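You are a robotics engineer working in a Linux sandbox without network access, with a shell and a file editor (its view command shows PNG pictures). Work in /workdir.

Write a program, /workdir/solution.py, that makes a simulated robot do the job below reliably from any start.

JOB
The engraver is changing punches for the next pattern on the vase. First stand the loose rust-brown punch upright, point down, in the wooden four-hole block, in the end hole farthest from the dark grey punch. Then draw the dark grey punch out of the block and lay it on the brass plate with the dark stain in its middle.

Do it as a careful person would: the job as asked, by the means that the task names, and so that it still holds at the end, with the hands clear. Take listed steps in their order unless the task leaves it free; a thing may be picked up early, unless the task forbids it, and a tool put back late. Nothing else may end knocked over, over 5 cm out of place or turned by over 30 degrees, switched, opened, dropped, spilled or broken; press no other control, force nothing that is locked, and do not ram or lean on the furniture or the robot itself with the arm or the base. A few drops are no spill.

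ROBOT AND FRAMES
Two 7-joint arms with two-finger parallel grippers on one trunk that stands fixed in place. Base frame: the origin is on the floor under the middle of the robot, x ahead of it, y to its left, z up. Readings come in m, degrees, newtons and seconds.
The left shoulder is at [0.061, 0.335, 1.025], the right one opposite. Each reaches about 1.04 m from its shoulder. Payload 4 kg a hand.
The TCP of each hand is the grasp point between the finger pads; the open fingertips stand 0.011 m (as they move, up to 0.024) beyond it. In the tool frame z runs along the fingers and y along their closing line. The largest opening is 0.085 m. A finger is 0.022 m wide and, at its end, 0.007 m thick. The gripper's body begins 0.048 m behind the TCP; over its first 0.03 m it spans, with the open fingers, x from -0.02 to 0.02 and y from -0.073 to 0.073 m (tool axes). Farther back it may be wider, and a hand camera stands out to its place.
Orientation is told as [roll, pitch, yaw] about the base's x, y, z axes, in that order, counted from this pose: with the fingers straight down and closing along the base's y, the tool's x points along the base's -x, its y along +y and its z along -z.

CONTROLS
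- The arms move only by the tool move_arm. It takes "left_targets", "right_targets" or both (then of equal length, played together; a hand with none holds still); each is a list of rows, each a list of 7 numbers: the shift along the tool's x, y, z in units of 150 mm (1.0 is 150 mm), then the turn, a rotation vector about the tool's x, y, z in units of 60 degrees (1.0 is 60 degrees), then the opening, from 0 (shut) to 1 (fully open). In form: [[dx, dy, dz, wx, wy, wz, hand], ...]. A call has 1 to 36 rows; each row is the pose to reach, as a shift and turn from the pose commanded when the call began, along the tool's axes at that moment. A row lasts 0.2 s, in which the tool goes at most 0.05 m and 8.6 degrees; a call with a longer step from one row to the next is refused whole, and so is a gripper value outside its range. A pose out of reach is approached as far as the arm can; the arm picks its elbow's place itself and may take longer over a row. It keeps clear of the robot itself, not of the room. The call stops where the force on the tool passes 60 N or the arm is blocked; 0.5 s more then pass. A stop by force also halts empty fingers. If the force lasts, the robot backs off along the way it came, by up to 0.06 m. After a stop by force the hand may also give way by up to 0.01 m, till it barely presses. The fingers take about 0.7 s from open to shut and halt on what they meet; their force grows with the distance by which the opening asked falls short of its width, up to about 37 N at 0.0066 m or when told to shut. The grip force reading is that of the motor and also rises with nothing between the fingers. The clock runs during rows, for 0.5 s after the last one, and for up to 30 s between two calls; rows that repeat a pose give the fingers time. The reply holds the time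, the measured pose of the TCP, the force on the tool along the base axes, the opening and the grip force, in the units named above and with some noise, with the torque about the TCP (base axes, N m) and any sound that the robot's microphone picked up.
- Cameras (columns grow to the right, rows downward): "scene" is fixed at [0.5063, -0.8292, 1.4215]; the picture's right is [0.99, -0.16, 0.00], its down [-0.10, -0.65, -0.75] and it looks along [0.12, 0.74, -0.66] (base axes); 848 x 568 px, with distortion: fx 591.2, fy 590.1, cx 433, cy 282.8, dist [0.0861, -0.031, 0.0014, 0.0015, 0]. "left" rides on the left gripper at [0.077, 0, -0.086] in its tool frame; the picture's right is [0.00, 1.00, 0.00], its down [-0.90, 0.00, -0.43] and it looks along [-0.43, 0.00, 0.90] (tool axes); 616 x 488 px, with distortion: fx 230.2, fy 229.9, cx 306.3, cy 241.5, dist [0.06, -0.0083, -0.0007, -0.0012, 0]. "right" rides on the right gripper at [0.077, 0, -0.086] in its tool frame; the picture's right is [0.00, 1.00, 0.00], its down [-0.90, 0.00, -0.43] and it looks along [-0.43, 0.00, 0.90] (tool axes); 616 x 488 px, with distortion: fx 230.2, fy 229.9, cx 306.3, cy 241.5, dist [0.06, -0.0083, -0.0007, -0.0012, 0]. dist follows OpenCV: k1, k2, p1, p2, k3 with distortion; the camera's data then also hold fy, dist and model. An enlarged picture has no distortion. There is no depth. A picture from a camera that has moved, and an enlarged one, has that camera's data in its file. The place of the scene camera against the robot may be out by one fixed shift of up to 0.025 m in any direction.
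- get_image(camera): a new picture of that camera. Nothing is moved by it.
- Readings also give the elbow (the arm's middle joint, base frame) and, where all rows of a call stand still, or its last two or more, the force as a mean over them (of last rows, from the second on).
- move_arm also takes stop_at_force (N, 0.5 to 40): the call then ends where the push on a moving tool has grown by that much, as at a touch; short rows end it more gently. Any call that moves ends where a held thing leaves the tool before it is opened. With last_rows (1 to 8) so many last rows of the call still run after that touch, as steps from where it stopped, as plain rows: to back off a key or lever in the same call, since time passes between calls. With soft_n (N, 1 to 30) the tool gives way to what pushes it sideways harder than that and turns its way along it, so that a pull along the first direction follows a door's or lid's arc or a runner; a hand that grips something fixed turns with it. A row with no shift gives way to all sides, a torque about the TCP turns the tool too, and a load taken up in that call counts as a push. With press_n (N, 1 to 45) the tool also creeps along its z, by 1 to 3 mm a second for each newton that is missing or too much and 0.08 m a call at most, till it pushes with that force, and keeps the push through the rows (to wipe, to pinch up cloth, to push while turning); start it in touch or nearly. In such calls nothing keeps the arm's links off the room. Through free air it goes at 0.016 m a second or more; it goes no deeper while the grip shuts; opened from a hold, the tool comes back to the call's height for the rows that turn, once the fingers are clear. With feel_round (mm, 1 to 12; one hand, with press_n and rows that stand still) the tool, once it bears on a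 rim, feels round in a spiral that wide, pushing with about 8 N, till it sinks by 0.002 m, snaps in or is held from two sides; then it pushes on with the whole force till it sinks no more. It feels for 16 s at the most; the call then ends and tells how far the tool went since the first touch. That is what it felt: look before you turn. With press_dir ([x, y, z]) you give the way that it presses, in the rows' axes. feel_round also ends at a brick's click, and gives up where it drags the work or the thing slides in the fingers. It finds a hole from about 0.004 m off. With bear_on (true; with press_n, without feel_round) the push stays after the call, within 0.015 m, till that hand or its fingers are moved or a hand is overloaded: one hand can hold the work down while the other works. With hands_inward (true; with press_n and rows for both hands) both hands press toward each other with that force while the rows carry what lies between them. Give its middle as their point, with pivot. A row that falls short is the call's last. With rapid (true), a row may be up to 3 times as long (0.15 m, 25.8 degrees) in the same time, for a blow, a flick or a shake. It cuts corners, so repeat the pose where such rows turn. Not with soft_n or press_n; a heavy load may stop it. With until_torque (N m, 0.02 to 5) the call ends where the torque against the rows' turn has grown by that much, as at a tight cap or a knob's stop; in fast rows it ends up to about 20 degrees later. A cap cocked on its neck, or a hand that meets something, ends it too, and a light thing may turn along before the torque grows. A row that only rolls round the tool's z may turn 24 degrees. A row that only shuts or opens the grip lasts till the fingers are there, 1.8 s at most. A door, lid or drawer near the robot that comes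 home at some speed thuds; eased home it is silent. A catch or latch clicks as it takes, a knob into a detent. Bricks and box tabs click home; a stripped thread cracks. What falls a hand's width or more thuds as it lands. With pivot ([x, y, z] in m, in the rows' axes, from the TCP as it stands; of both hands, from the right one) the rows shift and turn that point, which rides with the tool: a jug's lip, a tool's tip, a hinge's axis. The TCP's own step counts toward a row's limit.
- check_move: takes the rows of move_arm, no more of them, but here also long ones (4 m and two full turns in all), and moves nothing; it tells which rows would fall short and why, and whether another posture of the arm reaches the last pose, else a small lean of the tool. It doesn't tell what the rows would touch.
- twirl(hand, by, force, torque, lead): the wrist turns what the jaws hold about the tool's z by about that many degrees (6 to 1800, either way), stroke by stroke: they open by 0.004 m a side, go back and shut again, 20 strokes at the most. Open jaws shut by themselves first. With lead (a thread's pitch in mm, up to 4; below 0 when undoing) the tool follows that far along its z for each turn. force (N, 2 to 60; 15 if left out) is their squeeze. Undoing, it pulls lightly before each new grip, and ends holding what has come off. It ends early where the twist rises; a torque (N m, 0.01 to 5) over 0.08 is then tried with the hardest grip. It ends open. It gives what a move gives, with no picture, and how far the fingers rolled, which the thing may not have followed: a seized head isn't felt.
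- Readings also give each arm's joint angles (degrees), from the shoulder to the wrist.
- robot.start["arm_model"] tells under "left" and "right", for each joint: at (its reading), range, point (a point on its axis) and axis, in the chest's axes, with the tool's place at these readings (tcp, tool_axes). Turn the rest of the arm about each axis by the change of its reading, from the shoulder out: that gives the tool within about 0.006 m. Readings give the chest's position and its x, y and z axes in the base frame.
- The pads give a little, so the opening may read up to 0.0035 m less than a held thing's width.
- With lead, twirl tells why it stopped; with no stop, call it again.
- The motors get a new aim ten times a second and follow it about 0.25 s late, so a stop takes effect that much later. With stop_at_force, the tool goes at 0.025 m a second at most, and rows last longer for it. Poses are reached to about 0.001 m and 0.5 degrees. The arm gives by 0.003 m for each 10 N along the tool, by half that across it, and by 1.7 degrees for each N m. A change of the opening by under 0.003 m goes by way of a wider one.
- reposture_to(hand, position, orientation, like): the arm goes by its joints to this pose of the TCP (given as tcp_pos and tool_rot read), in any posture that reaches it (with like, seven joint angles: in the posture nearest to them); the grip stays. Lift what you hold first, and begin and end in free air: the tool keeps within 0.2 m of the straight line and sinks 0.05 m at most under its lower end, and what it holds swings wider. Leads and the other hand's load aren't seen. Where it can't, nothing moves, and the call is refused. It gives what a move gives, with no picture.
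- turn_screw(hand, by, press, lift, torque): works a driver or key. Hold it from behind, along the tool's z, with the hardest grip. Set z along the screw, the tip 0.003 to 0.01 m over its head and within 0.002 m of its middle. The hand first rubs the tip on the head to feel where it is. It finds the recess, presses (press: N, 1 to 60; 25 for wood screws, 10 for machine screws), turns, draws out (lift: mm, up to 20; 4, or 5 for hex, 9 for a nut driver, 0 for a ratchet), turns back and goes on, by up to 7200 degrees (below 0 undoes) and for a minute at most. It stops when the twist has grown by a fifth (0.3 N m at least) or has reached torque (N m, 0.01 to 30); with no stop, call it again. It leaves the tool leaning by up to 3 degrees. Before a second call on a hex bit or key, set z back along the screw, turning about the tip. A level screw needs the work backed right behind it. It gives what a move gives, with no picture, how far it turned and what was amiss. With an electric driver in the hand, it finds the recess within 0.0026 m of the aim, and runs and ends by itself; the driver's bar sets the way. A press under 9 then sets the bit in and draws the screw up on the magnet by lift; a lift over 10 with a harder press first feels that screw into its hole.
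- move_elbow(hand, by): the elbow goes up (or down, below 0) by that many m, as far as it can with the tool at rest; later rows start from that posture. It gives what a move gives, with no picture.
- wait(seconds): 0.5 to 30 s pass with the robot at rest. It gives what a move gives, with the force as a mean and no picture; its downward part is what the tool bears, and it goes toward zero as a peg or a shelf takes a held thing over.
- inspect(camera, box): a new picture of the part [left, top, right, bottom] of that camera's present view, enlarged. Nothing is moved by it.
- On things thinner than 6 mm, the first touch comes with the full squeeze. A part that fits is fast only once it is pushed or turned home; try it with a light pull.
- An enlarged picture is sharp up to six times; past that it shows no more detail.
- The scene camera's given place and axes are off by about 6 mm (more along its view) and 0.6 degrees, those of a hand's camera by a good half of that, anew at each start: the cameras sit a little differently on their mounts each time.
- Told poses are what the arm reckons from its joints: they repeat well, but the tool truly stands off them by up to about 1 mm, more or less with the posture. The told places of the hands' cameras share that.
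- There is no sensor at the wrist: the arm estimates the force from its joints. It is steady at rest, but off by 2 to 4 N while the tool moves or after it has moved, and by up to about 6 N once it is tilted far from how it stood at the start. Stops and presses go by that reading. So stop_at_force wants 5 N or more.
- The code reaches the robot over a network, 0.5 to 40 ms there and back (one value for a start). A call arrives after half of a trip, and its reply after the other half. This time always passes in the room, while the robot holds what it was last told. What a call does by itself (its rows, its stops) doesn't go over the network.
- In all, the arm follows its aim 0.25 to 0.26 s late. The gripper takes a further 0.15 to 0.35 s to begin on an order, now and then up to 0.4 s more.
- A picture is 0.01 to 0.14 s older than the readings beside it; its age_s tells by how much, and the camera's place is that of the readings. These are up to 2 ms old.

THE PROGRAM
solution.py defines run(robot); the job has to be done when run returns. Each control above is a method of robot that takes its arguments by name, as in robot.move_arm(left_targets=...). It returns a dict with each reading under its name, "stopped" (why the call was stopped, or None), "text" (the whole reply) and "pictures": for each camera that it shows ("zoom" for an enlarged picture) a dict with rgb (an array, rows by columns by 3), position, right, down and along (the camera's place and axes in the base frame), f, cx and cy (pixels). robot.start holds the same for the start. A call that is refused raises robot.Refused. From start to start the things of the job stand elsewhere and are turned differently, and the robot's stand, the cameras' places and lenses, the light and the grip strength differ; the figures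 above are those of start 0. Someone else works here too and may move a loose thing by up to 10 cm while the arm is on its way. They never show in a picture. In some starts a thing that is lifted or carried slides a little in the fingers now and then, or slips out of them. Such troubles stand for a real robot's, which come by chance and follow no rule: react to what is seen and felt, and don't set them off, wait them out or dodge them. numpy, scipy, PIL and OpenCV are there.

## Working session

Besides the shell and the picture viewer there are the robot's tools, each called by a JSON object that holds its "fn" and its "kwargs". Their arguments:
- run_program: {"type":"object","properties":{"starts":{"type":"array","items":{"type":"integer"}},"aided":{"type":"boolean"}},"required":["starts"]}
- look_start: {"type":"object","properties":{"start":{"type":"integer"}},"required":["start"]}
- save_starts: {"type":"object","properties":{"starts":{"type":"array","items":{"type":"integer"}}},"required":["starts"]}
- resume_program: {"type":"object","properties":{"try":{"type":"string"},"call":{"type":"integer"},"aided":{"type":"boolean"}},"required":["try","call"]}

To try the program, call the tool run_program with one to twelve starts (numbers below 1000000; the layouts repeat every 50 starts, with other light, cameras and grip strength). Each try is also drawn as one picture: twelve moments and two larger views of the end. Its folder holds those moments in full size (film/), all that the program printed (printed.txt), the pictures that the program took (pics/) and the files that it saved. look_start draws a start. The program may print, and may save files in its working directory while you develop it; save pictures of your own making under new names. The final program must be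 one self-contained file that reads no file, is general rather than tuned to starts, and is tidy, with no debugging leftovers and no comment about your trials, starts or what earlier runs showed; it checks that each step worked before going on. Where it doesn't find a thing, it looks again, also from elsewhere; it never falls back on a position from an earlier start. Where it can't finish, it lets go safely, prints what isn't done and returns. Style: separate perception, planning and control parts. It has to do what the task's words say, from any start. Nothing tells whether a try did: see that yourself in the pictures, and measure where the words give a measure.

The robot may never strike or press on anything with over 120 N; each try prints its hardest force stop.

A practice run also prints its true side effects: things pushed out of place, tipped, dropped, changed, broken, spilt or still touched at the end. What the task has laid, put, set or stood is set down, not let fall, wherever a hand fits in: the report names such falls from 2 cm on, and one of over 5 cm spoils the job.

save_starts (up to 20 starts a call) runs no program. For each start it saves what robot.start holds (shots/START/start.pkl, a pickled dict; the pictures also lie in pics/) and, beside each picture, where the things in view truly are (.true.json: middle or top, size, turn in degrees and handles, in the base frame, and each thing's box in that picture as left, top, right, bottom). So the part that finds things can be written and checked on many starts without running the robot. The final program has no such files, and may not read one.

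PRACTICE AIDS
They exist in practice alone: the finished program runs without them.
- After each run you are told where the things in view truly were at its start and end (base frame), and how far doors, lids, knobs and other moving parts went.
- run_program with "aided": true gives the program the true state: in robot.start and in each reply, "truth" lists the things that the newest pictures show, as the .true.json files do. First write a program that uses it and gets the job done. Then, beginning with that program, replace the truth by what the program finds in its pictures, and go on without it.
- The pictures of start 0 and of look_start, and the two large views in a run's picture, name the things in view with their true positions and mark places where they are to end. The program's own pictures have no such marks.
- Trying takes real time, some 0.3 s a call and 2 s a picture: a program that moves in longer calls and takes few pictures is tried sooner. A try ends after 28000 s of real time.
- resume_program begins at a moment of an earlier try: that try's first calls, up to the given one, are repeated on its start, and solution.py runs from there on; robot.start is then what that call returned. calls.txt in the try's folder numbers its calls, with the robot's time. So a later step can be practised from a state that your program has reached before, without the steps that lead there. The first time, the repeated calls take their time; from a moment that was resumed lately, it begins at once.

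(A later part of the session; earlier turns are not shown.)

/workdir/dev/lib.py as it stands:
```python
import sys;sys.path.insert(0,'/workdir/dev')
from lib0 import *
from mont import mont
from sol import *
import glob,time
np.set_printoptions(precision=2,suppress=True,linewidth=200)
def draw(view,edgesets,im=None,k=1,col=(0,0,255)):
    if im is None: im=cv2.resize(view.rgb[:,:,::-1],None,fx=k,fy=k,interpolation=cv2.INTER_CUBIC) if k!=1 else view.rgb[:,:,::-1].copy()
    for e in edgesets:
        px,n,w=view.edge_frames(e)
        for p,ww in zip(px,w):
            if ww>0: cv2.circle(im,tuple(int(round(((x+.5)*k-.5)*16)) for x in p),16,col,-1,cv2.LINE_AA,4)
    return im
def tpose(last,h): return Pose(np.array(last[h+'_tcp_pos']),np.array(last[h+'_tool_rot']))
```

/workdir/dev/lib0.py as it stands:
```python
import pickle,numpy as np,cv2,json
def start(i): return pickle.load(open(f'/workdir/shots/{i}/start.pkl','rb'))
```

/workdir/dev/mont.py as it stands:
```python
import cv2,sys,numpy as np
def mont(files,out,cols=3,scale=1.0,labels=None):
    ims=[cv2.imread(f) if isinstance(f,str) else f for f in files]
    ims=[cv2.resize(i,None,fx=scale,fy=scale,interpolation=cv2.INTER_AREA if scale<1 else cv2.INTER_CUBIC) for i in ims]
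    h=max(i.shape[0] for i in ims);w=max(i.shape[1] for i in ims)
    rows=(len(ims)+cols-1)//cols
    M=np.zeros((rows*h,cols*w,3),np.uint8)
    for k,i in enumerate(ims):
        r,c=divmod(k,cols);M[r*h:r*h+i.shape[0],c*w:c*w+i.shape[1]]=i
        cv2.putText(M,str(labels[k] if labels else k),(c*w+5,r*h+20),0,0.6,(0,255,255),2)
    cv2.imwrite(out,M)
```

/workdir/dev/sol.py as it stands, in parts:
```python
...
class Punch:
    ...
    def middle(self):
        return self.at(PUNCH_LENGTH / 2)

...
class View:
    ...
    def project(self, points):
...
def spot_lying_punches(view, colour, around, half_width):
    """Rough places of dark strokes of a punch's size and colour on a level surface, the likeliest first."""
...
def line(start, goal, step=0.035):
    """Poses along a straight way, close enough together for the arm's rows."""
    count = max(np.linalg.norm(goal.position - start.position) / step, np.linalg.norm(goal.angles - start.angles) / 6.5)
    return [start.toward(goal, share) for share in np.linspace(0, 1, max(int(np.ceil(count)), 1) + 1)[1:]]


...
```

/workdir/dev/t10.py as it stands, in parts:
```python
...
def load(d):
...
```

```bash
cd /workdir/dev && python3 - <<'E'
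import pickle,numpy as np,cv2
rows=pickle.load(open('/tmp/cols.pkl','rb'))
im=np.full((700,1500,3),255,np.uint8)
def P(k,x,y): return (int(k*500+120+x*450),int(450-y*900))
for k in range(3):
    for v in np.arange(-0.2,0.81,0.1): cv2.line(im,P(k,v,-.25),P(k,v,.45),(220,220,220) if abs(v)>.01 else (0,0,0))
    for v in np.arange(-0.2,0.41,0.1): cv2.line(im,P(k,-.2,v),P(k,.8,v),(220,220,220) if abs(v)>.01 else (0,0,0))
for d,n,st,col,lean,mid,o in rows:
    for k,sl in enumerate([slice(0,31),slice(18,31),slice(32,35)]):
        r=np.median(o[:,0,sl]); y=np.median(o[:,1,sl])
        c=((0,0,255) if col=='brown' else (255,0,0)) if st else ((0,160,255) if col=='brown' else (0,160,0))
        cv2.circle(im,P(k,r,y),3,c,-1)
    r=np.median(o[:,0,:31])
    if 0.07<r<0.25: print(d,n,st,col,round(lean,1),mid.round(3),np.round([[np.median(o[:,c,sl]) for c in (0,1,2)] for sl in [slice(0,31),slice(18,31),slice(32,35)]],2).tolist())
cv2.imwrite('/tmp/a.png',im)
E
```

```text
010_start101 14 False brown 90.0 [0.67  0.256 0.722] [[0.20999999344348907, 0.0, 51.65999984741211], [0.20999999344348907, -0.0, 51.16999816894531], [0.2199999988079071, 0.009999999776482582, 53.290000915527344]]
010_start152 14 False brown 90.0 [0.668 0.256 0.726] [[0.20999999344348907, 0.009999999776482582, 51.29999923706055], [0.20999999344348907, -0.0, 52.849998474121094], [0.20999999344348907, 0.009999999776482582, 54.86000061035156]]
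010_start203 14 False brown 90.0 [0.722 0.257 0.725] [[0.20999999344348907, 0.0, 48.02000045776367], [0.20999999344348907, 0.0, 48.02000045776367], [0.2199999988079071, 0.0, 49.65999984741211]]
010_start254 15 False brown 90.0 [0.671 0.206 0.725] [[0.20999999344348907, -0.0, 50.18000030517578], [0.20000000298023224, -0.009999999776482582, 52.279998779296875], [0.2199999988079071, 0.009999999776482582, 52.65999984741211]]
010_start305 15 False brown 90.0 [0.67  0.206 0.724] [[0.20999999344348907, 0.009999999776482582, 49.810001373291016], [0.20999999344348907, 0.009999999776482582, 52.75], [0.20999999344348907, 0.009999999776482582, 54.650001525878906]]
010_start356 15 False brown 90.0 [0.671 0.256 0.724] [[0.20999999344348907, -0.0, 47.20000076293945], [0.20000000298023224, -0.009999999776482582, 48.9900016784668], [0.2199999988079071, 0.0, 50.68000030517578]]
010_start407 15 False brown 90.0 [0.721 0.207 0.725] [[0.20999999344348907, 0.019999999552965164, 60.900001525878906], [0.20999999344348907, 0.019999999552965164, 62.83000183105469], [0.23000000417232513, 0.029999999329447746, 63.0]]
010_start458 14 False brown 90.0 [0.72  0.307 0.724] [[0.20999999344348907, -0.0, 41.849998474121094], [0.20999999344348907, -0.009999999776482582, 42.61000061035156], [0.23000000417232513, -0.0, 45.439998626708984]]
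010_start50 15 False brown 90.0 [0.671 0.208 0.722] [[0.2199999988079071, 0.019999999552965164, 46.310001373291016], [0.20999999344348907, 0.019999999552965164, 46.65999984741211], [0.23000000417232513, 0.029999999329447746, 45.709999084472656]]
010_start509 18 False brown 90.0 [0.772 0.306 0.722] [[0.20999999344348907, 0.009999999776482582, 44.869998931884766], [0.20999999344348907, 0.009999999776482582, 44.72999954223633], [0.2199999988079071, 0.009999999776482582, 47.75]]
010_start560 14 False brown 90.0 [0.771 0.257 0.725] [[0.20000000298023224, 0.0, 54.869998931884766], [0.20000000298023224, 0.0, 56.5099983215332], [0.2199999988079071, 0.009999999776482582, 56.2599983215332]]
010_start611 15 False brown 90.0 [0.671 0.207 0.723] [[0.20999999344348907, 0.009999999776482582, 48.90999984741211], [0.20999999344348907, 0.019999999552965164, 48.790000915527344], [0.2199999988079071, 0.019999999552965164, 48.97999954223633]]
011_start1000 16 False brown 90.0 [0.671 0.206 0.724] [[0.20999999344348907, 0.009999999776482582, 54.95000076293945], [0.20999999344348907, 0.009999999776482582, 56.380001068115234], [0.2199999988079071, 0.019999999552965164, 58.5]]
011_start10013 15 False brown 90.0 [0.72  0.306 0.725] [[0.20999999344348907, 0.019999999552965164, 45.63999938964844], [0.20999999344348907, 0.009999999776482582, 45.560001373291016], [0.2199999988079071, 0.029999999329447746, 46.63999938964844]]
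011_start11016 16 False brown 90.0 [0.721 0.256 0.723] [[0.20999999344348907, 0.0, 41.54999923706055], [0.20999999344348907, -0.0, 41.97999954223633], [0.23000000417232513, 0.009999999776482582, 43.20000076293945]]
011_start12019 17 False brown 90.0 [0.671 0.205 0.724] [[0.20999999344348907, 0.009999999776482582, 46.130001068115234], [0.20999999344348907, 0.0, 46.900001525878906], [0.2199999988079071, 0.009999999776482582, 48.439998626708984]]
011_start2001 15 False brown 90.0 [0.671 0.257 0.724] [[0.20999999344348907, -0.0, 47.95000076293945], [0.20000000298023224, -0.0, 49.47999954223633], [0.23000000417232513, -0.0, 50.540000915527344]]
011_start3002 15 False brown 90.0 [0.672 0.257 0.724] [[0.20000000298023224, 0.009999999776482582, 56.22999954223633], [0.20000000298023224, 0.009999999776482582, 57.06999969482422], [0.2199999988079071, 0.019999999552965164, 58.040000915527344]]
011_start4003 15 False brown 90.0 [0.719 0.256 0.722] [[0.20000000298023224, 0.009999999776482582, 55.290000915527344], [0.20000000298023224, 0.009999999776482582, 56.220001220703125], [0.2199999988079071, 0.009999999776482582, 57.4900016784668]]
011_start5004 18 False brown 90.0 [0.67  0.207 0.725] [[0.20999999344348907, 0.009999999776482582, 47.150001525878906], [0.20999999344348907, 0.0, 48.720001220703125], [0.2199999988079071, 0.019999999552965164, 50.27000045776367]]
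011_start6005 18 False brown 90.0 [0.671 0.206 0.724] [[0.2199999988079071, 0.029999999329447746, 51.70000076293945], [0.20999999344348907, 0.019999999552965164, 52.310001373291016], [0.23000000417232513, 0.029999999329447746, 55.060001373291016]]
011_start7006 15 False brown 90.0 [0.67  0.255 0.725] [[0.20000000298023224, -0.009999999776482582, 51.959999084472656], [0.20000000298023224, -0.009999999776482582, 53.11000061035156], [0.20999999344348907, -0.009999999776482582, 55.75]]
011_start8009 17 False brown 90.0 [0.77  0.305 0.723] [[0.20999999344348907, -0.0, 47.7599983215332], [0.20999999344348907, -0.0, 47.86000061035156], [0.2199999988079071, 0.0, 49.61000061035156]]
011_start9010 15 False brown 90.0 [0.77  0.256 0.723] [[0.20999999344348907, 0.009999999776482582, 47.08000183105469], [0.20999999344348907, 0.009999999776482582, 48.84000015258789], [0.2199999988079071, 0.019999999552965164, 49.7400016784668]]
012_start100 17 False brown 90.0 [0.671 0.206 0.722] [[0.20999999344348907, 0.0, 47.779998779296875], [0.20999999344348907, 0.0, 48.849998474121094], [0.2199999988079071, 0.009999999776482582, 51.20000076293945]]
012_start151 15 False brown 90.0 [0.67  0.257 0.724] [[0.20999999344348907, 0.019999999552965164, 50.45000076293945], [0.20999999344348907, 0.009999999776482582, 51.08000183105469], [0.2199999988079071, 0.029999999329447746, 52.470001220703125]]
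012_start151 42 False brown 90.0 [0.671 0.254 0.724] [[0.20999999344348907, 0.019999999552965164, 49.97999954223633], [0.20999999344348907, 0.019999999552965164, 50.849998474121094], [0.2199999988079071, 0.029999999329447746, 51.290000915527344]]
012_start151 1219 False grey 90.0 [ 0.965 -0.612  0.723] [[0.10000000149011612, 0.11999999731779099, 56.970001220703125], [0.1899999976158142, 0.20999999344348907, 62.68000030517578], [0.20999999344348907, 0.25999999046325684, 82.4000015258789]]
012_start151 1430 False grey 90.0 [ 0.964 -0.614  0.726] [[0.07999999821186066, 0.09000000357627869, 25.610000610351562], [0.15000000596046448, 0.1599999964237213, 65.08000183105469], [0.1899999976158142, 0.25, 76.86000061035156]]
012_start202 15 False brown 90.0 [0.67  0.257 0.724] [[0.20999999344348907, 0.009999999776482582, 46.540000915527344], [0.20999999344348907, 0.009999999776482582, 47.459999084472656], [0.2199999988079071, 0.019999999552965164, 48.34000015258789]]
012_start202 42 False brown 90.0 [0.669 0.25  0.724] [[0.20999999344348907, 0.009999999776482582, 44.16999816894531], [0.20999999344348907, 0.009999999776482582, 44.599998474121094], [0.23000000417232513, 0.009999999776482582, 45.22999954223633]]
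012_start253 15 False brown 90.0 [0.72  0.257 0.723] [[0.20000000298023224, -0.0, 46.4900016784668], [0.20000000298023224, -0.009999999776482582, 47.189998626708984], [0.2199999988079071, 0.009999999776482582, 48.15999984741211]]
012_start253 45 False brown 90.0 [0.689 0.155 0.724] [[0.23000000417232513, 0.029999999329447746, 41.220001220703125], [0.23000000417232513, 0.029999999329447746, 42.18000030517578], [0.25, 0.029999999329447746, 41.88999938964844]]
012_start304 17 False brown 90.0 [0.671 0.207 0.725] [[0.20999999344348907, 0.009999999776482582, 47.349998474121094], [0.20999999344348907, 0.009999999776482582, 47.349998474121094], [0.2199999988079071, 0.019999999552965164, 50.099998474121094]]
012_start304 48 False brown 90.0 [0.679 0.135 0.725] [[0.23000000417232513, 0.029999999329447746, 41.790000915527344], [0.23000000417232513, 0.029999999329447746, 43.93000030517578], [0.23000000417232513, 0.029999999329447746, 44.9900016784668]]
012_start357 17 False brown 90.0 [0.72  0.207 0.723] [[0.20999999344348907, 0.0, 46.689998626708984], [0.20999999344348907, 0.0, 47.459999084472656], [0.2199999988079071, 0.009999999776482582, 48.08000183105469]]
012_start357 45 False brown 90.0 [0.721 0.181 0.723] [[0.20999999344348907, 0.0, 46.119998931884766], [0.20999999344348907, -0.0, 47.529998779296875], [0.23000000417232513, 0.009999999776482582, 48.70000076293945]]
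012_start408 16 False brown 90.0 [0.721 0.306 0.724] [[0.20999999344348907, 0.009999999776482582, 47.619998931884766], [0.20999999344348907, 0.009999999776482582, 48.369998931884766], [0.2199999988079071, 0.019999999552965164, 48.45000076293945]]
012_start408 46 False brown 90.0 [0.717 0.282 0.725] [[0.20999999344348907, 0.009999999776482582, 53.93000030517578], [0.20999999344348907, 0.009999999776482582, 55.54999923706055], [0.2199999988079071, 0.019999999552965164, 55.43000030517578]]
012_start408 180 False grey 90.0 [ 0.982 -0.381  0.728] [[0.11999999731779099, 0.15000000596046448, 59.290000915527344], [0.15000000596046448, 0.1899999976158142, 63.09000015258789], [0.1599999964237213, 0.20999999344348907, 72.93000030517578]]
012_start408 388 False grey 90.0 [ 0.982 -0.381  0.727] [[0.09000000357627869, 0.10000000149011612, 49.93000030517578], [0.09000000357627869, 0.10999999940395355, 69.25], [0.11999999731779099, 0.12999999523162842, 71.19000244140625]]
012_start408 618 False grey 90.0 [ 0.983 -0.381  0.726] [[0.10000000149011612, 0.11999999731779099, 59.83000183105469], [0.14000000059604645, 0.17000000178813934, 62.4900016784668], [0.15000000596046448, 0.20000000298023224, 66.37999725341797]]
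012_start408 696 False grey 84.7 [ 1.004 -0.492  0.724] [[0.07000000029802322, 0.09000000357627869, 23.520000457763672], [0.09000000357627869, 0.09000000357627869, 51.4900016784668], [0.12999999523162842, 0.14000000059604645, 64.54000091552734]]
012_start459 16 False brown 90.0 [0.771 0.305 0.725] [[0.20999999344348907, 0.0, 54.279998779296875], [0.20999999344348907, 0.0, 54.720001220703125], [0.2199999988079071, 0.009999999776482582, 57.2400016784668]]
012_start459 46 False brown 90.0 [0.738 0.202 0.724] [[0.25, 0.05000000074505806, 44.86000061035156], [0.25, 0.05000000074505806, 41.599998474121094], [0.2800000011920929, 0.07999999821186066, 27.209999084472656]]
012_start459 89 False brown 90.0 [0.738 0.202 0.724] [[0.25, 0.03999999910593033, 47.439998626708984], [0.25, 0.05000000074505806, 43.34000015258789], [0.2800000011920929, 0.07999999821186066, 29.860000610351562]]
012_start459 314 False brown 90.0 [0.738 0.202 0.724] [[0.25, 0.03999999910593033, 45.29999923706055], [0.25, 0.05000000074505806, 41.7599983215332], [0.27000001072883606, 0.07000000029802322, 30.110000610351562]]
012_start510 17 False brown 90.0 [0.771 0.257 0.724] [[0.20999999344348907, 0.0, 51.189998626708984], [0.20999999344348907, 0.0, 50.97999954223633], [0.2199999988079071, 0.009999999776482582, 51.720001220703125]]
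012_start510 52 False brown 90.0 [ 0.835 -0.005  0.777] [[0.23000000417232513, 0.009999999776482582, 46.619998931884766], [0.23000000417232513, 0.0, 46.70000076293945], [0.23000000417232513, -0.0, 43.279998779296875]]
012_start510 138 False brown 90.0 [0.723 0.199 0.724] [[0.2199999988079071, 0.029999999329447746, 47.209999084472656], [0.23000000417232513, 0.029999999329447746, 51.40999984741211], [0.20999999344348907, 0.029999999329447746, 55.939998626708984]]
012_start563 16 False brown 90.0 [0.719 0.306 0.724] [[0.20999999344348907, 0.009999999776482582, 45.56999969482422], [0.20999999344348907, -0.0, 46.11000061035156], [0.2199999988079071, 0.009999999776482582, 46.310001373291016]]
012_start563 40 True grey 3.7 [0.752 0.109 0.788] [[0.07000000029802322, -0.019999999552965164, 23.559999465942383], [0.029999999329447746, -0.05999999865889549, 25.780000686645508], [-0.05000000074505806, -0.14000000059604645, 36.380001068115234]]
012_start563 46 False brown 90.0 [0.725 0.211 0.724] [[0.23000000417232513, 0.019999999552965164, 43.25], [0.23999999463558197, 0.029999999329447746, 46.880001068115234], [0.23000000417232513, 0.019999999552965164, 43.79999923706055]]
012_start563 1123 False grey 90.0 [ 1.004 -0.498  0.721] [[0.10000000149011612, 0.10999999940395355, 44.939998626708984], [0.12999999523162842, 0.15000000596046448, 54.900001525878906], [0.18000000715255737, 0.20999999344348907, 59.439998626708984]]
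012_start563 1311 False grey 90.0 [ 0.986 -0.382  0.719] [[0.09000000357627869, 0.10000000149011612, 40.88999938964844], [0.10000000149011612, 0.10999999940395355, 50.58000183105469], [0.11999999731779099, 0.14000000059604645, 54.130001068115234]]
013_start1008 16 False brown 90.0 [0.72  0.306 0.724] [[0.20999999344348907, 0.0, 48.04999923706055], [0.20999999344348907, -0.0, 48.56999969482422], [0.2199999988079071, 0.0, 50.09000015258789]]
013_start1059 16 False brown 90.0 [0.77  0.306 0.724] [[0.20999999344348907, 0.009999999776482582, 44.439998626708984], [0.20999999344348907, 0.009999999776482582, 44.77000045776367], [0.2199999988079071, 0.009999999776482582, 45.459999084472656]]
013_start1110 15 False brown 90.0 [0.771 0.257 0.725] [[0.20999999344348907, 0.009999999776482582, 47.0099983215332], [0.20999999344348907, 0.0, 47.56999969482422], [0.2199999988079071, 0.0, 48.79999923706055]]
013_start1161 16 False brown 90.0 [0.673 0.207 0.723] [[0.20999999344348907, 0.009999999776482582, 54.41999816894531], [0.20999999344348907, 0.0, 55.06999969482422], [0.23000000417232513, 0.009999999776482582, 54.540000915527344]]
013_start600 18 False brown 90.0 [0.67  0.206 0.723] [[0.20999999344348907, 0.019999999552965164, 50.529998779296875], [0.20999999344348907, 0.019999999552965164, 50.93000030517578], [0.23000000417232513, 0.019999999552965164, 52.619998931884766]]
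013_start651 16 False brown 90.0 [0.67  0.257 0.726] [[0.20999999344348907, -0.0, 58.27000045776367], [0.20999999344348907, -0.0, 59.970001220703125], [0.2199999988079071, 0.0, 58.43000030517578]]
013_start702 16 False brown 90.0 [0.671 0.256 0.725] [[0.20999999344348907, 0.009999999776482582, 53.650001525878906], [0.20000000298023224, 0.009999999776482582, 54.459999084472656], [0.23000000417232513, 0.0, 55.040000915527344]]
013_start753 16 False brown 90.0 [0.721 0.257 0.723] [[0.20999999344348907, 0.0, 46.9900016784668], [0.20999999344348907, 0.0, 47.91999816894531], [0.23000000417232513, 0.009999999776482582, 48.31999969482422]]
013_start804 17 False brown 90.0 [0.67  0.207 0.723] [[0.20999999344348907, 0.019999999552965164, 50.13999938964844], [0.2199999988079071, 0.019999999552965164, 51.83000183105469], [0.2199999988079071, 0.029999999329447746, 51.119998931884766]]
013_start855 18 False brown 90.0 [0.671 0.206 0.724] [[0.2199999988079071, 0.019999999552965164, 41.08000183105469], [0.2199999988079071, 0.009999999776482582, 42.150001525878906], [0.23000000417232513, 0.019999999552965164, 42.40999984741211]]
013_start906 15 False brown 90.0 [0.67  0.255 0.724] [[0.20999999344348907, 0.019999999552965164, 51.650001525878906], [0.20999999344348907, 0.019999999552965164, 52.4900016784668], [0.20999999344348907, 0.029999999329447746, 53.150001525878906]]
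013_start957 17 False brown 90.0 [0.721 0.206 0.724] [[0.20000000298023224, 0.009999999776482582, 56.66999816894531], [0.20000000298023224, 0.0, 58.97999954223633], [0.20999999344348907, 0.019999999552965164, 60.22999954223633]]
014_start151 15 False brown 90.0 [0.67  0.258 0.724] [[0.20999999344348907, 0.019999999552965164, 50.369998931884766], [0.20999999344348907, 0.019999999552965164, 51.540000915527344], [0.2199999988079071, 0.019999999552965164, 52.2599983215332]]
014_start151 45 False brown 90.0 [0.734 0.105 0.726] [[0.20999999344348907, 0.009999999776482582, 45.52000045776367], [0.2199999988079071, 0.0, 49.810001373291016], [0.2199999988079071, 0.0, 52.4900016784668]]
014_start151 72 True brown 13.8 [0.694 0.057 0.788] [[0.11999999731779099, 0.05999999865889549, 28.010000228881836], [0.07000000029802322, 0.009999999776482582, 31.239999771118164], [-0.05000000074505806, -0.1599999964237213, 52.70000076293945]]
014_start151 109 False brown 90.0 [0.704 0.206 0.724] [[0.20999999344348907, 0.019999999552965164, 52.869998931884766], [0.23000000417232513, 0.019999999552965164, 52.869998931884766], [0.23000000417232513, 0.029999999329447746, 53.939998626708984]]
014_start151 177 False brown 90.0 [0.684 0.236 0.725] [[0.18000000715255737, -0.009999999776482582, 85.05999755859375], [0.20000000298023224, 0.0, 78.93000030517578], [0.23000000417232513, 0.009999999776482582, 58.560001373291016]]
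014_start151 220 False brown 90.0 [0.674 0.201 0.724] [[0.2199999988079071, 0.029999999329447746, 45.59000015258789], [0.23000000417232513, 0.029999999329447746, 48.369998931884766], [0.2199999988079071, 0.03999999910593033, 48.91999816894531]]
014_start151 297 False brown 90.0 [0.657 0.202 0.724] [[0.2199999988079071, 0.029999999329447746, 44.66999816894531], [0.2199999988079071, 0.029999999329447746, 48.20000076293945], [0.23000000417232513, 0.029999999329447746, 49.41999816894531]]
014_start151 371 False brown 90.0 [0.674 0.168 0.726] [[0.23000000417232513, 0.05000000074505806, 52.09000015258789], [0.23999999463558197, 0.05000000074505806, 53.810001373291016], [0.23000000417232513, 0.05000000074505806, 53.5099983215332]]
014_start408 16 False brown 90.0 [0.721 0.306 0.725] [[0.20000000298023224, 0.009999999776482582, 48.099998474121094], [0.20000000298023224, 0.009999999776482582, 48.150001525878906], [0.2199999988079071, 0.019999999552965164, 48.61000061035156]]
014_start408 134 False brown 90.0 [0.63  0.236 0.725] [[0.23000000417232513, 0.05000000074505806, 43.650001525878906], [0.25, 0.05000000074505806, 43.9900016784668], [0.23999999463558197, 0.05000000074505806, 43.02000045776367]]
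014_start459 16 False brown 90.0 [0.771 0.305 0.726] [[0.20999999344348907, 0.0, 53.91999816894531], [0.20000000298023224, 0.0, 55.18000030517578], [0.2199999988079071, 0.019999999552965164, 56.72999954223633]]
014_start459 46 False brown 90.0 [0.868 0.217 0.726] [[0.18000000715255737, 0.0, 67.41999816894531], [0.1899999976158142, 0.0, 67.41999816894531], [0.2199999988079071, 0.019999999552965164, 47.130001068115234]]
014_start459 91 False brown 90.0 [0.787 0.241 0.724] [[0.23000000417232513, 0.009999999776482582, 45.61000061035156], [0.23999999463558197, 0.009999999776482582, 48.0099983215332], [0.2199999988079071, 0.009999999776482582, 49.29999923706055]]
014_start510 17 False brown 90.0 [0.77  0.257 0.725] [[0.20999999344348907, 0.0, 51.27000045776367], [0.20999999344348907, -0.0, 51.709999084472656], [0.2199999988079071, 0.009999999776482582, 52.90999984741211]]
014_start510 321 False brown 171.6 [0.803 0.061 0.8  ] [[0.11999999731779099, 0.03999999910593033, 25.770000457763672], [0.14000000059604645, 0.05999999865889549, 17.950000762939453], [0.1599999964237213, 0.14000000059604645, 105.76000213623047]]
014_start563 16 False brown 90.0 [0.72  0.306 0.724] [[0.20999999344348907, 0.0, 44.900001525878906], [0.20999999344348907, -0.009999999776482582, 45.970001220703125], [0.2199999988079071, 0.0, 48.15999984741211]]
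014_start614 17 False brown 90.0 [0.671 0.206 0.724] [[0.20999999344348907, 0.009999999776482582, 51.75], [0.20999999344348907, 0.009999999776482582, 53.59000015258789], [0.2199999988079071, 0.009999999776482582, 53.959999084472656]]
014_start614 48 False brown 90.0 [0.671 0.165 0.723] [[0.20999999344348907, 0.009999999776482582, 52.25], [0.20999999344348907, 0.009999999776482582, 52.43000030517578], [0.2199999988079071, 0.009999999776482582, 55.56999969482422]]
014_start665 15 False brown 90.0 [0.67  0.257 0.724] [[0.20999999344348907, 0.009999999776482582, 43.18000030517578], [0.2199999988079071, 0.0, 43.939998626708984], [0.23000000417232513, 0.009999999776482582, 43.959999084472656]]
014_start665 45 False brown 90.0 [0.672 0.165 0.723] [[0.23000000417232513, 0.029999999329447746, 43.43000030517578], [0.23000000417232513, 0.029999999329447746, 44.09000015258789], [0.23000000417232513, 0.029999999329447746, 42.58000183105469]]
014_start716 15 False brown 90.0 [0.72  0.257 0.725] [[0.20000000298023224, -0.0, 52.040000915527344], [0.20000000298023224, -0.009999999776482582, 52.93000030517578], [0.20999999344348907, -0.0, 54.13999938964844]]
014_start716 45 False brown 90.0 [0.676 0.103 0.725] [[0.23999999463558197, 0.03999999910593033, 51.04999923706055], [0.23000000417232513, 0.03999999910593033, 52.79999923706055], [0.25, 0.05999999865889549, 55.560001373291016]]
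```

View /tmp/a.png

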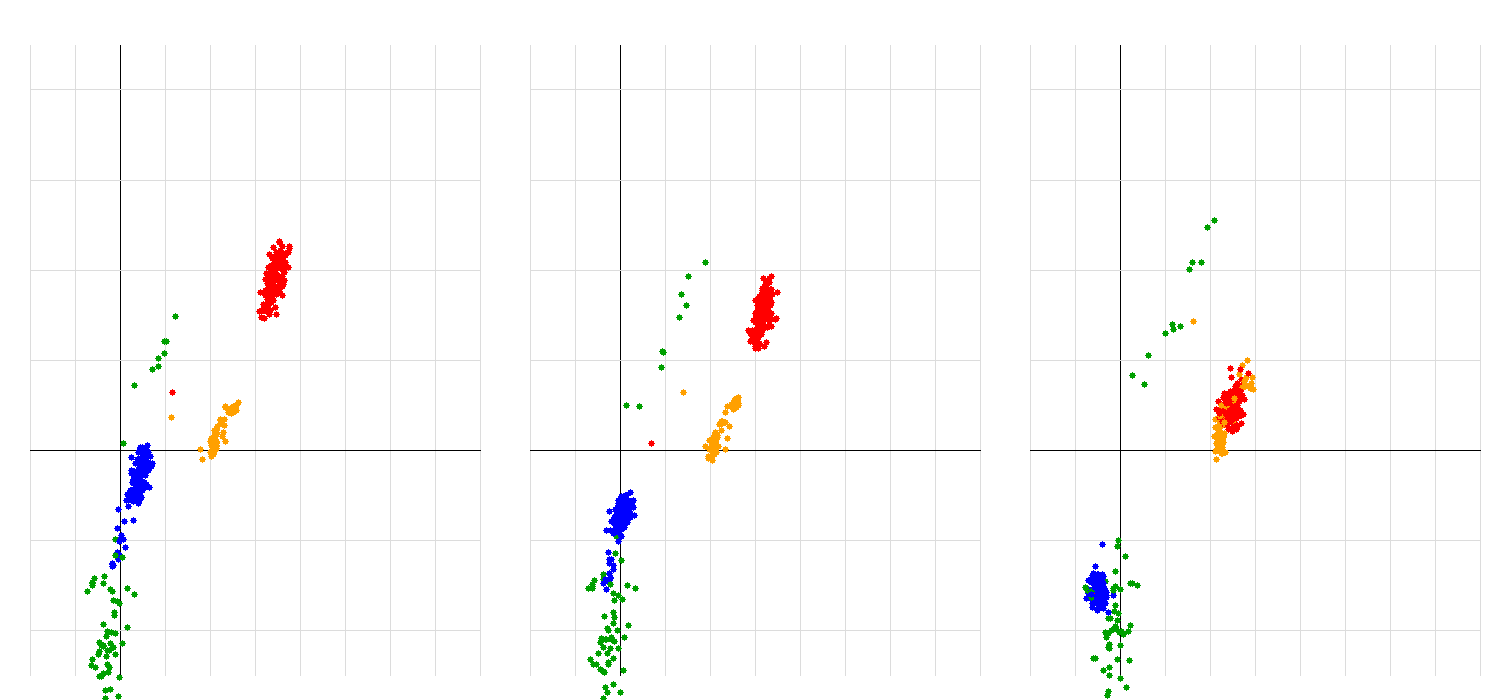

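```bash
cd /workdir && grep -n "PRINT\|confirm_lying\|spot_lying\|find_standing" runs/014_start510/trace.txt | cut -c1-330 | head -40; echo; grep -n "PRINT\|confirm_lying\|spot_lying" runs/014_start408/trace.txt | cut -c1-330 | head -50 | tail -36
```

```text
1:PRINT {'b': ['travel<hover<stand', 0.8986516552945716], 'g': ['travel<hover<lay_on', 0.9960789478238012], 'stood': False}
17:     find_standing_punches {0: 'grey mid [0.8009, 0.0608, 0.7893] pt [0.7966, 0.0608, 0.7319] ax [-0.075, 0.0, -0.997] lean 4.3'}
22:     spot_lying_punches ['brown mid [0.768, 0.2667, 0.7241] pt [0.768, 0.3242, 0.7241] ax [0.0, 1.0, 0.0] lean 90.0', 'brown mid [0.756, 0.4107, 0.7241] pt [0.8135, 0.4107, 0.7241] ax [1.0, 0.0, 0.0] lean 90.0', 'brown mid [0.89, 0.4507, 0.7241] pt [0.9475, 0.4507, 0.7241] ax [1.0, 0.0, 0.0] lean 90.0', 'brown mid [0.958, 0.2
23:     spot_lying_punches ['brown mid [0.798, 0.0907, 0.7761] pt [0.7408, 0.0957, 0.7761] ax [-0.996, 0.087, 0.0] lean 90.0', 'brown mid [0.822, 0.0467, 0.7761] pt [0.7749, 0.0797, 0.7761] ax [-0.819, 0.574, 0.0] lean 90.0']
28:     confirm_lying_punch brown mid [0.7703, 0.2571, 0.7247] pt [0.7699, 0.1996, 0.7247] ax [-0.007, -1.0, 0.0] lean 90.0
47:PRINT SLIP b [0.78, -0.05, 0.97]
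49:PRINT Trouble: the punch slipped out of the left hand.
61:     find_standing_punches {0: 'grey mid [0.8037, 0.0612, 0.7882] pt [0.7999, 0.0612, 0.7308] ax [-0.067, -0.0, -0.998] lean 3.8'}
65:     spot_lying_punches ['brown mid [0.9569, 0.2294, 0.7233] pt [0.9857, 0.2792, 0.7233] ax [0.5, 0.866, 0.0] lean 90.0']
66:     spot_lying_punches ['brown mid [0.8251, 0.0728, 0.7753] pt [0.8773, 0.0971, 0.7753] ax [0.906, 0.423, 0.0] lean 90.0', 'brown mid [0.7491, -0.0272, 0.7753] pt [0.7491, 0.0303, 0.7753] ax [0.0, 1.0, 0.0] lean 90.0', 'brown mid [0.7471, 0.0228, 0.7753] pt [0.7471, 0.0803, 0.7753] ax [0.0, 1.0, 0.0] lean 90.0']
71:     confirm_lying_punch None
76:     confirm_lying_punch None
81:     confirm_lying_punch None
85:     spot_lying_punches ['brown mid [0.7551, 0.4108, 0.7233] pt [0.8126, 0.4108, 0.7233] ax [1.0, 0.0, 0.0] lean 90.0', 'brown mid [0.8871, 0.4528, 0.7233] pt [0.9446, 0.4528, 0.7233] ax [1.0, 0.0, 0.0] lean 90.0', 'brown mid [0.8971, 0.4188, 0.7233] pt [0.9546, 0.4188, 0.7233] ax [1.0, 0.0, 0.0] lean 90.0', 'brown mid [0.947
86:     spot_lying_punches ['brown mid [0.7991, 0.0908, 0.7753] pt [0.8566, 0.0908, 0.7753] ax [1.0, 0.0, 0.0] lean 90.0', 'brown mid [0.8211, 0.0468, 0.7753] pt [0.774, 0.0797, 0.7753] ax [-0.819, 0.574, 0.0] lean 90.0']
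91:     confirm_lying_punch None
96:     confirm_lying_punch None
101:     confirm_lying_punch None
106:     confirm_lying_punch None
111:     confirm_lying_punch None
116:     spot_lying_punches ['brown mid [1.0351, -0.4232, 0.7233] pt [1.0252, -0.3666, 0.7233] ax [-0.174, 0.985, 0.0] lean 90.0']
117:     spot_lying_punches []
122:     confirm_lying_punch None
126:     spot_lying_punches ['brown mid [0.8971, 0.4348, 0.7233] pt [0.9546, 0.4348, 0.7233] ax [1.0, 0.0, 0.0] lean 90.0', 'brown mid [0.8031, 0.4388, 0.7233] pt [0.8606, 0.4388, 0.7233] ax [1.0, 0.0, 0.0] lean 90.0', 'brown mid [0.8571, 0.4368, 0.7233] pt [0.7999, 0.4418, 0.7233] ax [-0.996, 0.087, 0.0] lean 90.0']
127:     spot_lying_punches []
132:     confirm_lying_punch None
137:     confirm_lying_punch None
142:     confirm_lying_punch None
146:     spot_lying_punches ['brown mid [1.0351, -0.4312, 0.7233] pt [1.0252, -0.3746, 0.7233] ax [-0.174, 0.985, 0.0] lean 90.0']
147:     spot_lying_punches []
152:     confirm_lying_punch None
156:     spot_lying_punches ['brown mid [0.7551, 0.4108, 0.7233] pt [0.8126, 0.4108, 0.7233] ax [1.0, 0.0, 0.0] lean 90.0', 'brown mid [0.8931, 0.4508, 0.7233] pt [0.9506, 0.4508, 0.7233] ax [1.0, 0.0, 0.0] lean 90.0', 'brown mid [0.8911, 0.4168, 0.7233] pt [0.9486, 0.4168, 0.7233] ax [1.0, 0.0, 0.0] lean 90.0', 'brown mid [0.94
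157:     spot_lying_punches ['brown mid [0.7951, 0.0928, 0.7753] pt [0.8526, 0.0928, 0.7753] ax [1.0, 0.0, 0.0] lean 90.0', 'brown mid [0.8211, 0.0448, 0.7753] pt [0.774, 0.0777, 0.7753] ax [-0.819, 0.574, 0.0] lean 90.0']
162:     confirm_lying_punch None
167:     confirm_lying_punch None
172:     confirm_lying_punch None
177:     confirm_lying_punch None
182:     confirm_lying_punch None
186:     spot_lying_punches []
187:     spot_lying_punches ['brown mid [0.7971, -0.0932, 0.7753] pt [0.8546, -0.0932, 0.7753] ax [1.0, 0.0, 0.0] lean 90.0']

92:     confirm_lying_punch None
97:     confirm_lying_punch None
102:     confirm_lying_punch None
107:     confirm_lying_punch None
112:     spot_lying_punches []
113:     spot_lying_punches []
117:     spot_lying_punches ['brown mid [0.8474, 0.4838, 0.7244] pt [0.9049, 0.4838, 0.7244] ax [1.0, 0.0, 0.0] lean 90.0', 'brown mid [0.8154, 0.4858, 0.7244] pt [0.7581, 0.4908, 0.7244] ax [-0.996, 0.087, 0.0] lean 90.0', 'brown mid [0.7574, 0.4878, 0.7244] pt [0.8149, 0.4878, 0.7244] ax [1.0, 0.0, 0.0] lean 90.0']
118:     spot_lying_punches []
123:     confirm_lying_punch None
128:     confirm_lying_punch None
133:     confirm_lying_punch None
137:     spot_lying_punches ['brown mid [0.9914, -0.4162, 0.7244] pt [0.9863, -0.359, 0.7244] ax [-0.087, 0.996, 0.0] lean 90.0', 'brown mid [1.0014, -0.4762, 0.7244] pt [0.9865, -0.4207, 0.7244] ax [-0.259, 0.966, 0.0] lean 90.0', 'brown mid [1.0134, -0.5502, 0.7244] pt [1.0083, -0.493, 0.7244] ax [-0.087, 0.996, 0.0] lean 90.0
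138:     spot_lying_punches []
143:     confirm_lying_punch None
148:     confirm_lying_punch None
153:     confirm_lying_punch None
157:     spot_lying_punches ['brown mid [0.8434, 0.5018, 0.7244] pt [0.9009, 0.5018, 0.7244] ax [1.0, 0.0, 0.0] lean 90.0', 'brown mid [0.6954, 0.4598, 0.7244] pt [0.7529, 0.4598, 0.7244] ax [1.0, 0.0, 0.0] lean 90.0', 'brown mid [0.8434, 0.4658, 0.7244] pt [0.9009, 0.4658, 0.7244] ax [1.0, 0.0, 0.0] lean 90.0', 'brown mid [0.89
158:     spot_lying_punches []
163:     confirm_lying_punch None
168:     confirm_lying_punch None
173:     confirm_lying_punch None
177:     spot_lying_punches []
178:     spot_lying_punches []
182:     spot_lying_punches ['brown mid [0.6274, 0.2358, 0.7244] pt [0.5833, 0.2727, 0.7244] ax [-0.766, 0.643, 0.0] lean 90.0', 'brown mid [0.9554, -0.1622, 0.7244] pt [0.9503, -0.105, 0.7244] ax [-0.087, 0.996, 0.0] lean 90.0', 'brown mid [0.9574, -0.1982, 0.7244] pt [0.9574, -0.1407, 0.7244] ax [0.0, 1.0, 0.0] lean 90.0', 'br
183:     spot_lying_punches ['brown mid [0.7914, 0.1118, 0.7764] pt [0.8489, 0.1118, 0.7764] ax [1.0, 0.0, 0.0] lean 90.0']
188:     confirm_lying_punch brown mid [0.6304, 0.2358, 0.7254] pt [0.6751, 0.1996, 0.7254] ax [0.777, -0.629, 0.0] lean 90.0
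264:PRINT SLIP g [0.69, -0.2, 0.97]
266:PRINT Trouble: the punch slipped out of the right hand.
286:     spot_lying_punches ['grey mid [0.7476, -0.2038, 0.7245] pt [0.7005, -0.1708, 0.7245] ax [-0.819, 0.574, 0.0] lean 90.0', 'grey mid [0.6476, -0.2118, 0.7245] pt [0.6916, -0.1748, 0.7245] ax [0.766, 0.643, 0.0] lean 90.0']
287:     spot_lying_punches ['grey mid [0.783, 0.0137, 0.7765] pt [0.8301, 0.0467, 0.7765] ax [0.819, 0.574, 0.0] lean 90.0']
292:     confirm_lying_punch None
297:     confirm_lying_punch None
302:     confirm_lying_punch None
306:     spot_lying_punches ['grey mid [0.913, 0.2297, 0.7245] pt [0.95, 0.2738, 0.7245] ax [0.643, 0.766, 0.0] lean 90.0']
307:     spot_lying_punches []
312:     confirm_lying_punch None
```

View /workdir/runs/014_start510/film.png

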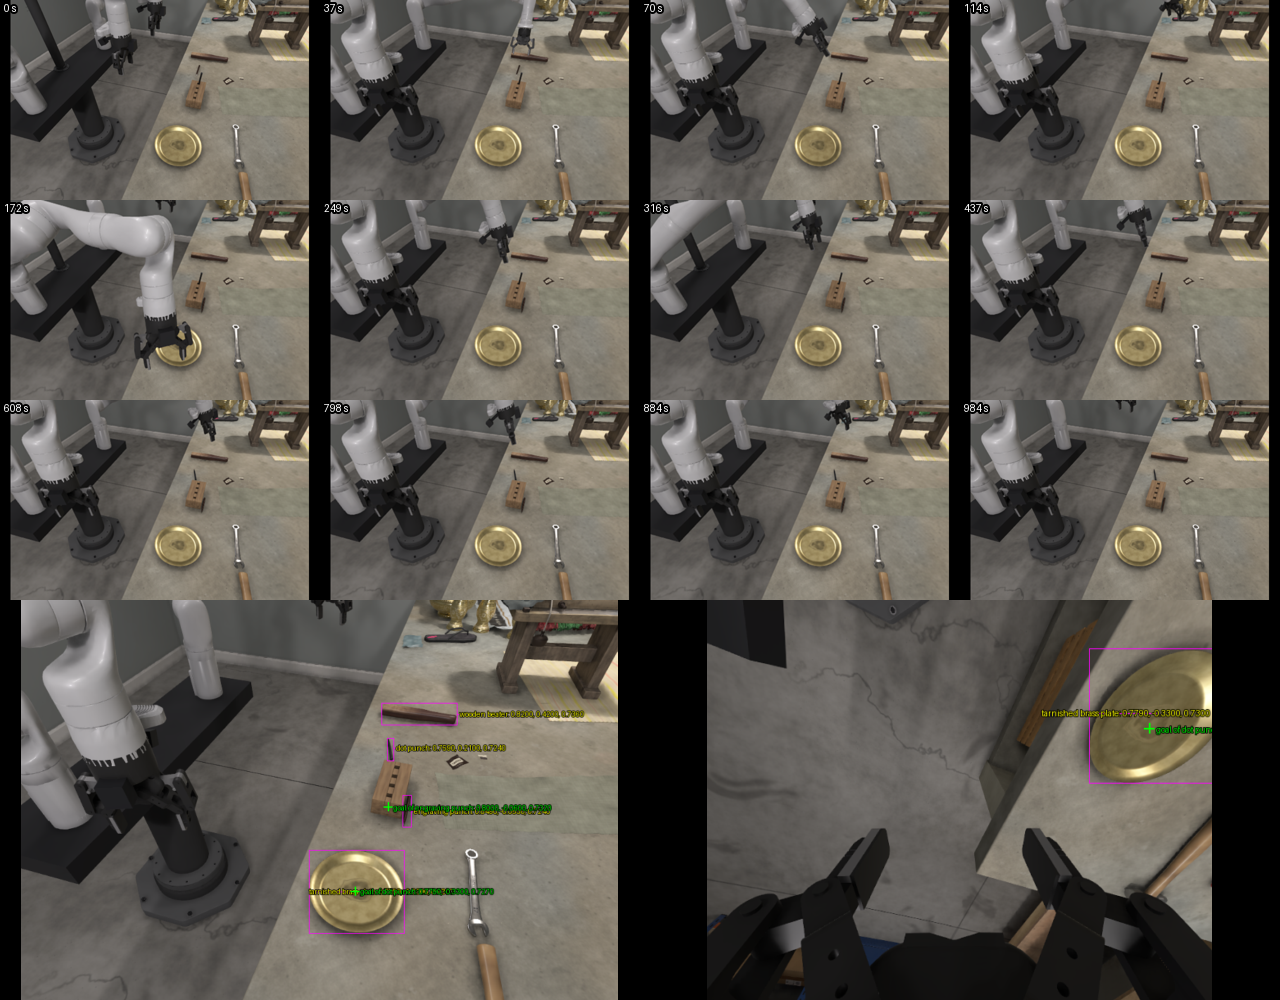

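```bash
cd /workdir && grep -n "look<wide_views" runs/014_start408/trace.txt | cut -c1-100 | head -12; cd dev; cat > t12.py <<'E'
from lib import *
from t10 import load
import sys
log,W,V=load('014_start408')
ims=[]
for n,col,pl in [(int(a.split(':')[0]),a.split(':')[1],eval(a.split(':')[2])) for a in sys.argv[1:]]:
    v=V(n); st=spot_lying_punches(v,col,np.array([*pl,W.bench]),0.35); im=v.rgb[:,:,::-1].copy()
    for k,s in enumerate(st):
        a,b=v.project(s.ends).astype(int); cv2.line(im,tuple(a),tuple(b),(0,255,0),1); cv2.putText(im,str(k),tuple(a),0,.5,(0,255,255))
    print([s.middle[:2].round(2).tolist() for s in st]); ims.append(im)
cv2.imwrite('/tmp/a.png',np.hstack(ims))
E
python3 t12.py "42:brown:(0.72,0.33)" "55:brown:(0.75,0.25)"
```

```text
19:12 get_image look<wide_views<find_punch<bring {'camera': 'left'}
61:42 get_image look<wide_views<find_punch<bring {'camera': 'left'}
80:56 get_image look<wide_views<find_punch<bring {'camera': 'left'}
110:79 get_image look<wide_views<find_punch<bring {'camera': 'right'}
116:82 get_image look<wide_views<find_punch<bring {'camera': 'left'}
136:97 get_image look<wide_views<find_punch<bring {'camera': 'right'}
156:112 get_image look<wide_views<find_punch<bring {'camera': 'left'}
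176:127 get_image look<wide_views<find_punch<bring {'camera': 'right'}
181:130 get_image look<wide_views<find_punch<bring {'camera': 'left'}
248:176 get_image look<wide_views<find_plate<grey_lies {'camera': 'right'}
281:199 get_image look<wide_views<find_plate<grey_lies {'camera': 'right'}
285:201 get_image look<wide_views<find_punch<bring {'camera': 'right'}
[[0.71, 0.46], [0.75, 0.46], [0.85, 0.47], [0.81, 0.5], [0.77, 0.5]]Traceback (most recent call last):
  File "/workdir/dev/t12.py", line 7, in <module>
    v=V(n); st=spot_lying_punches(v,col,np.array([*pl,W.bench]),0.35); im=v.rgb[:,:,::-1].copy()
  File "/workdir/dev/t10.py", line 12, in <lambda>
    return log,W,lambda n:View(log[n]['pic'],mounts[log[n]['cam']][0],0.085,W)
                               ~~~^^^
KeyError: 55
```

```bash
cd /workdir/dev; python3 t12.py "42:brown:(0.72,0.33)" "56:brown:(0.75,0.25)"
```

```text
[[0.71, 0.46], [0.75, 0.46], [0.85, 0.47], [0.81, 0.5], [0.77, 0.5]]
[[0.71, 0.46], [0.84, 0.5], [0.85, 0.47], [0.9, 0.26]]
```

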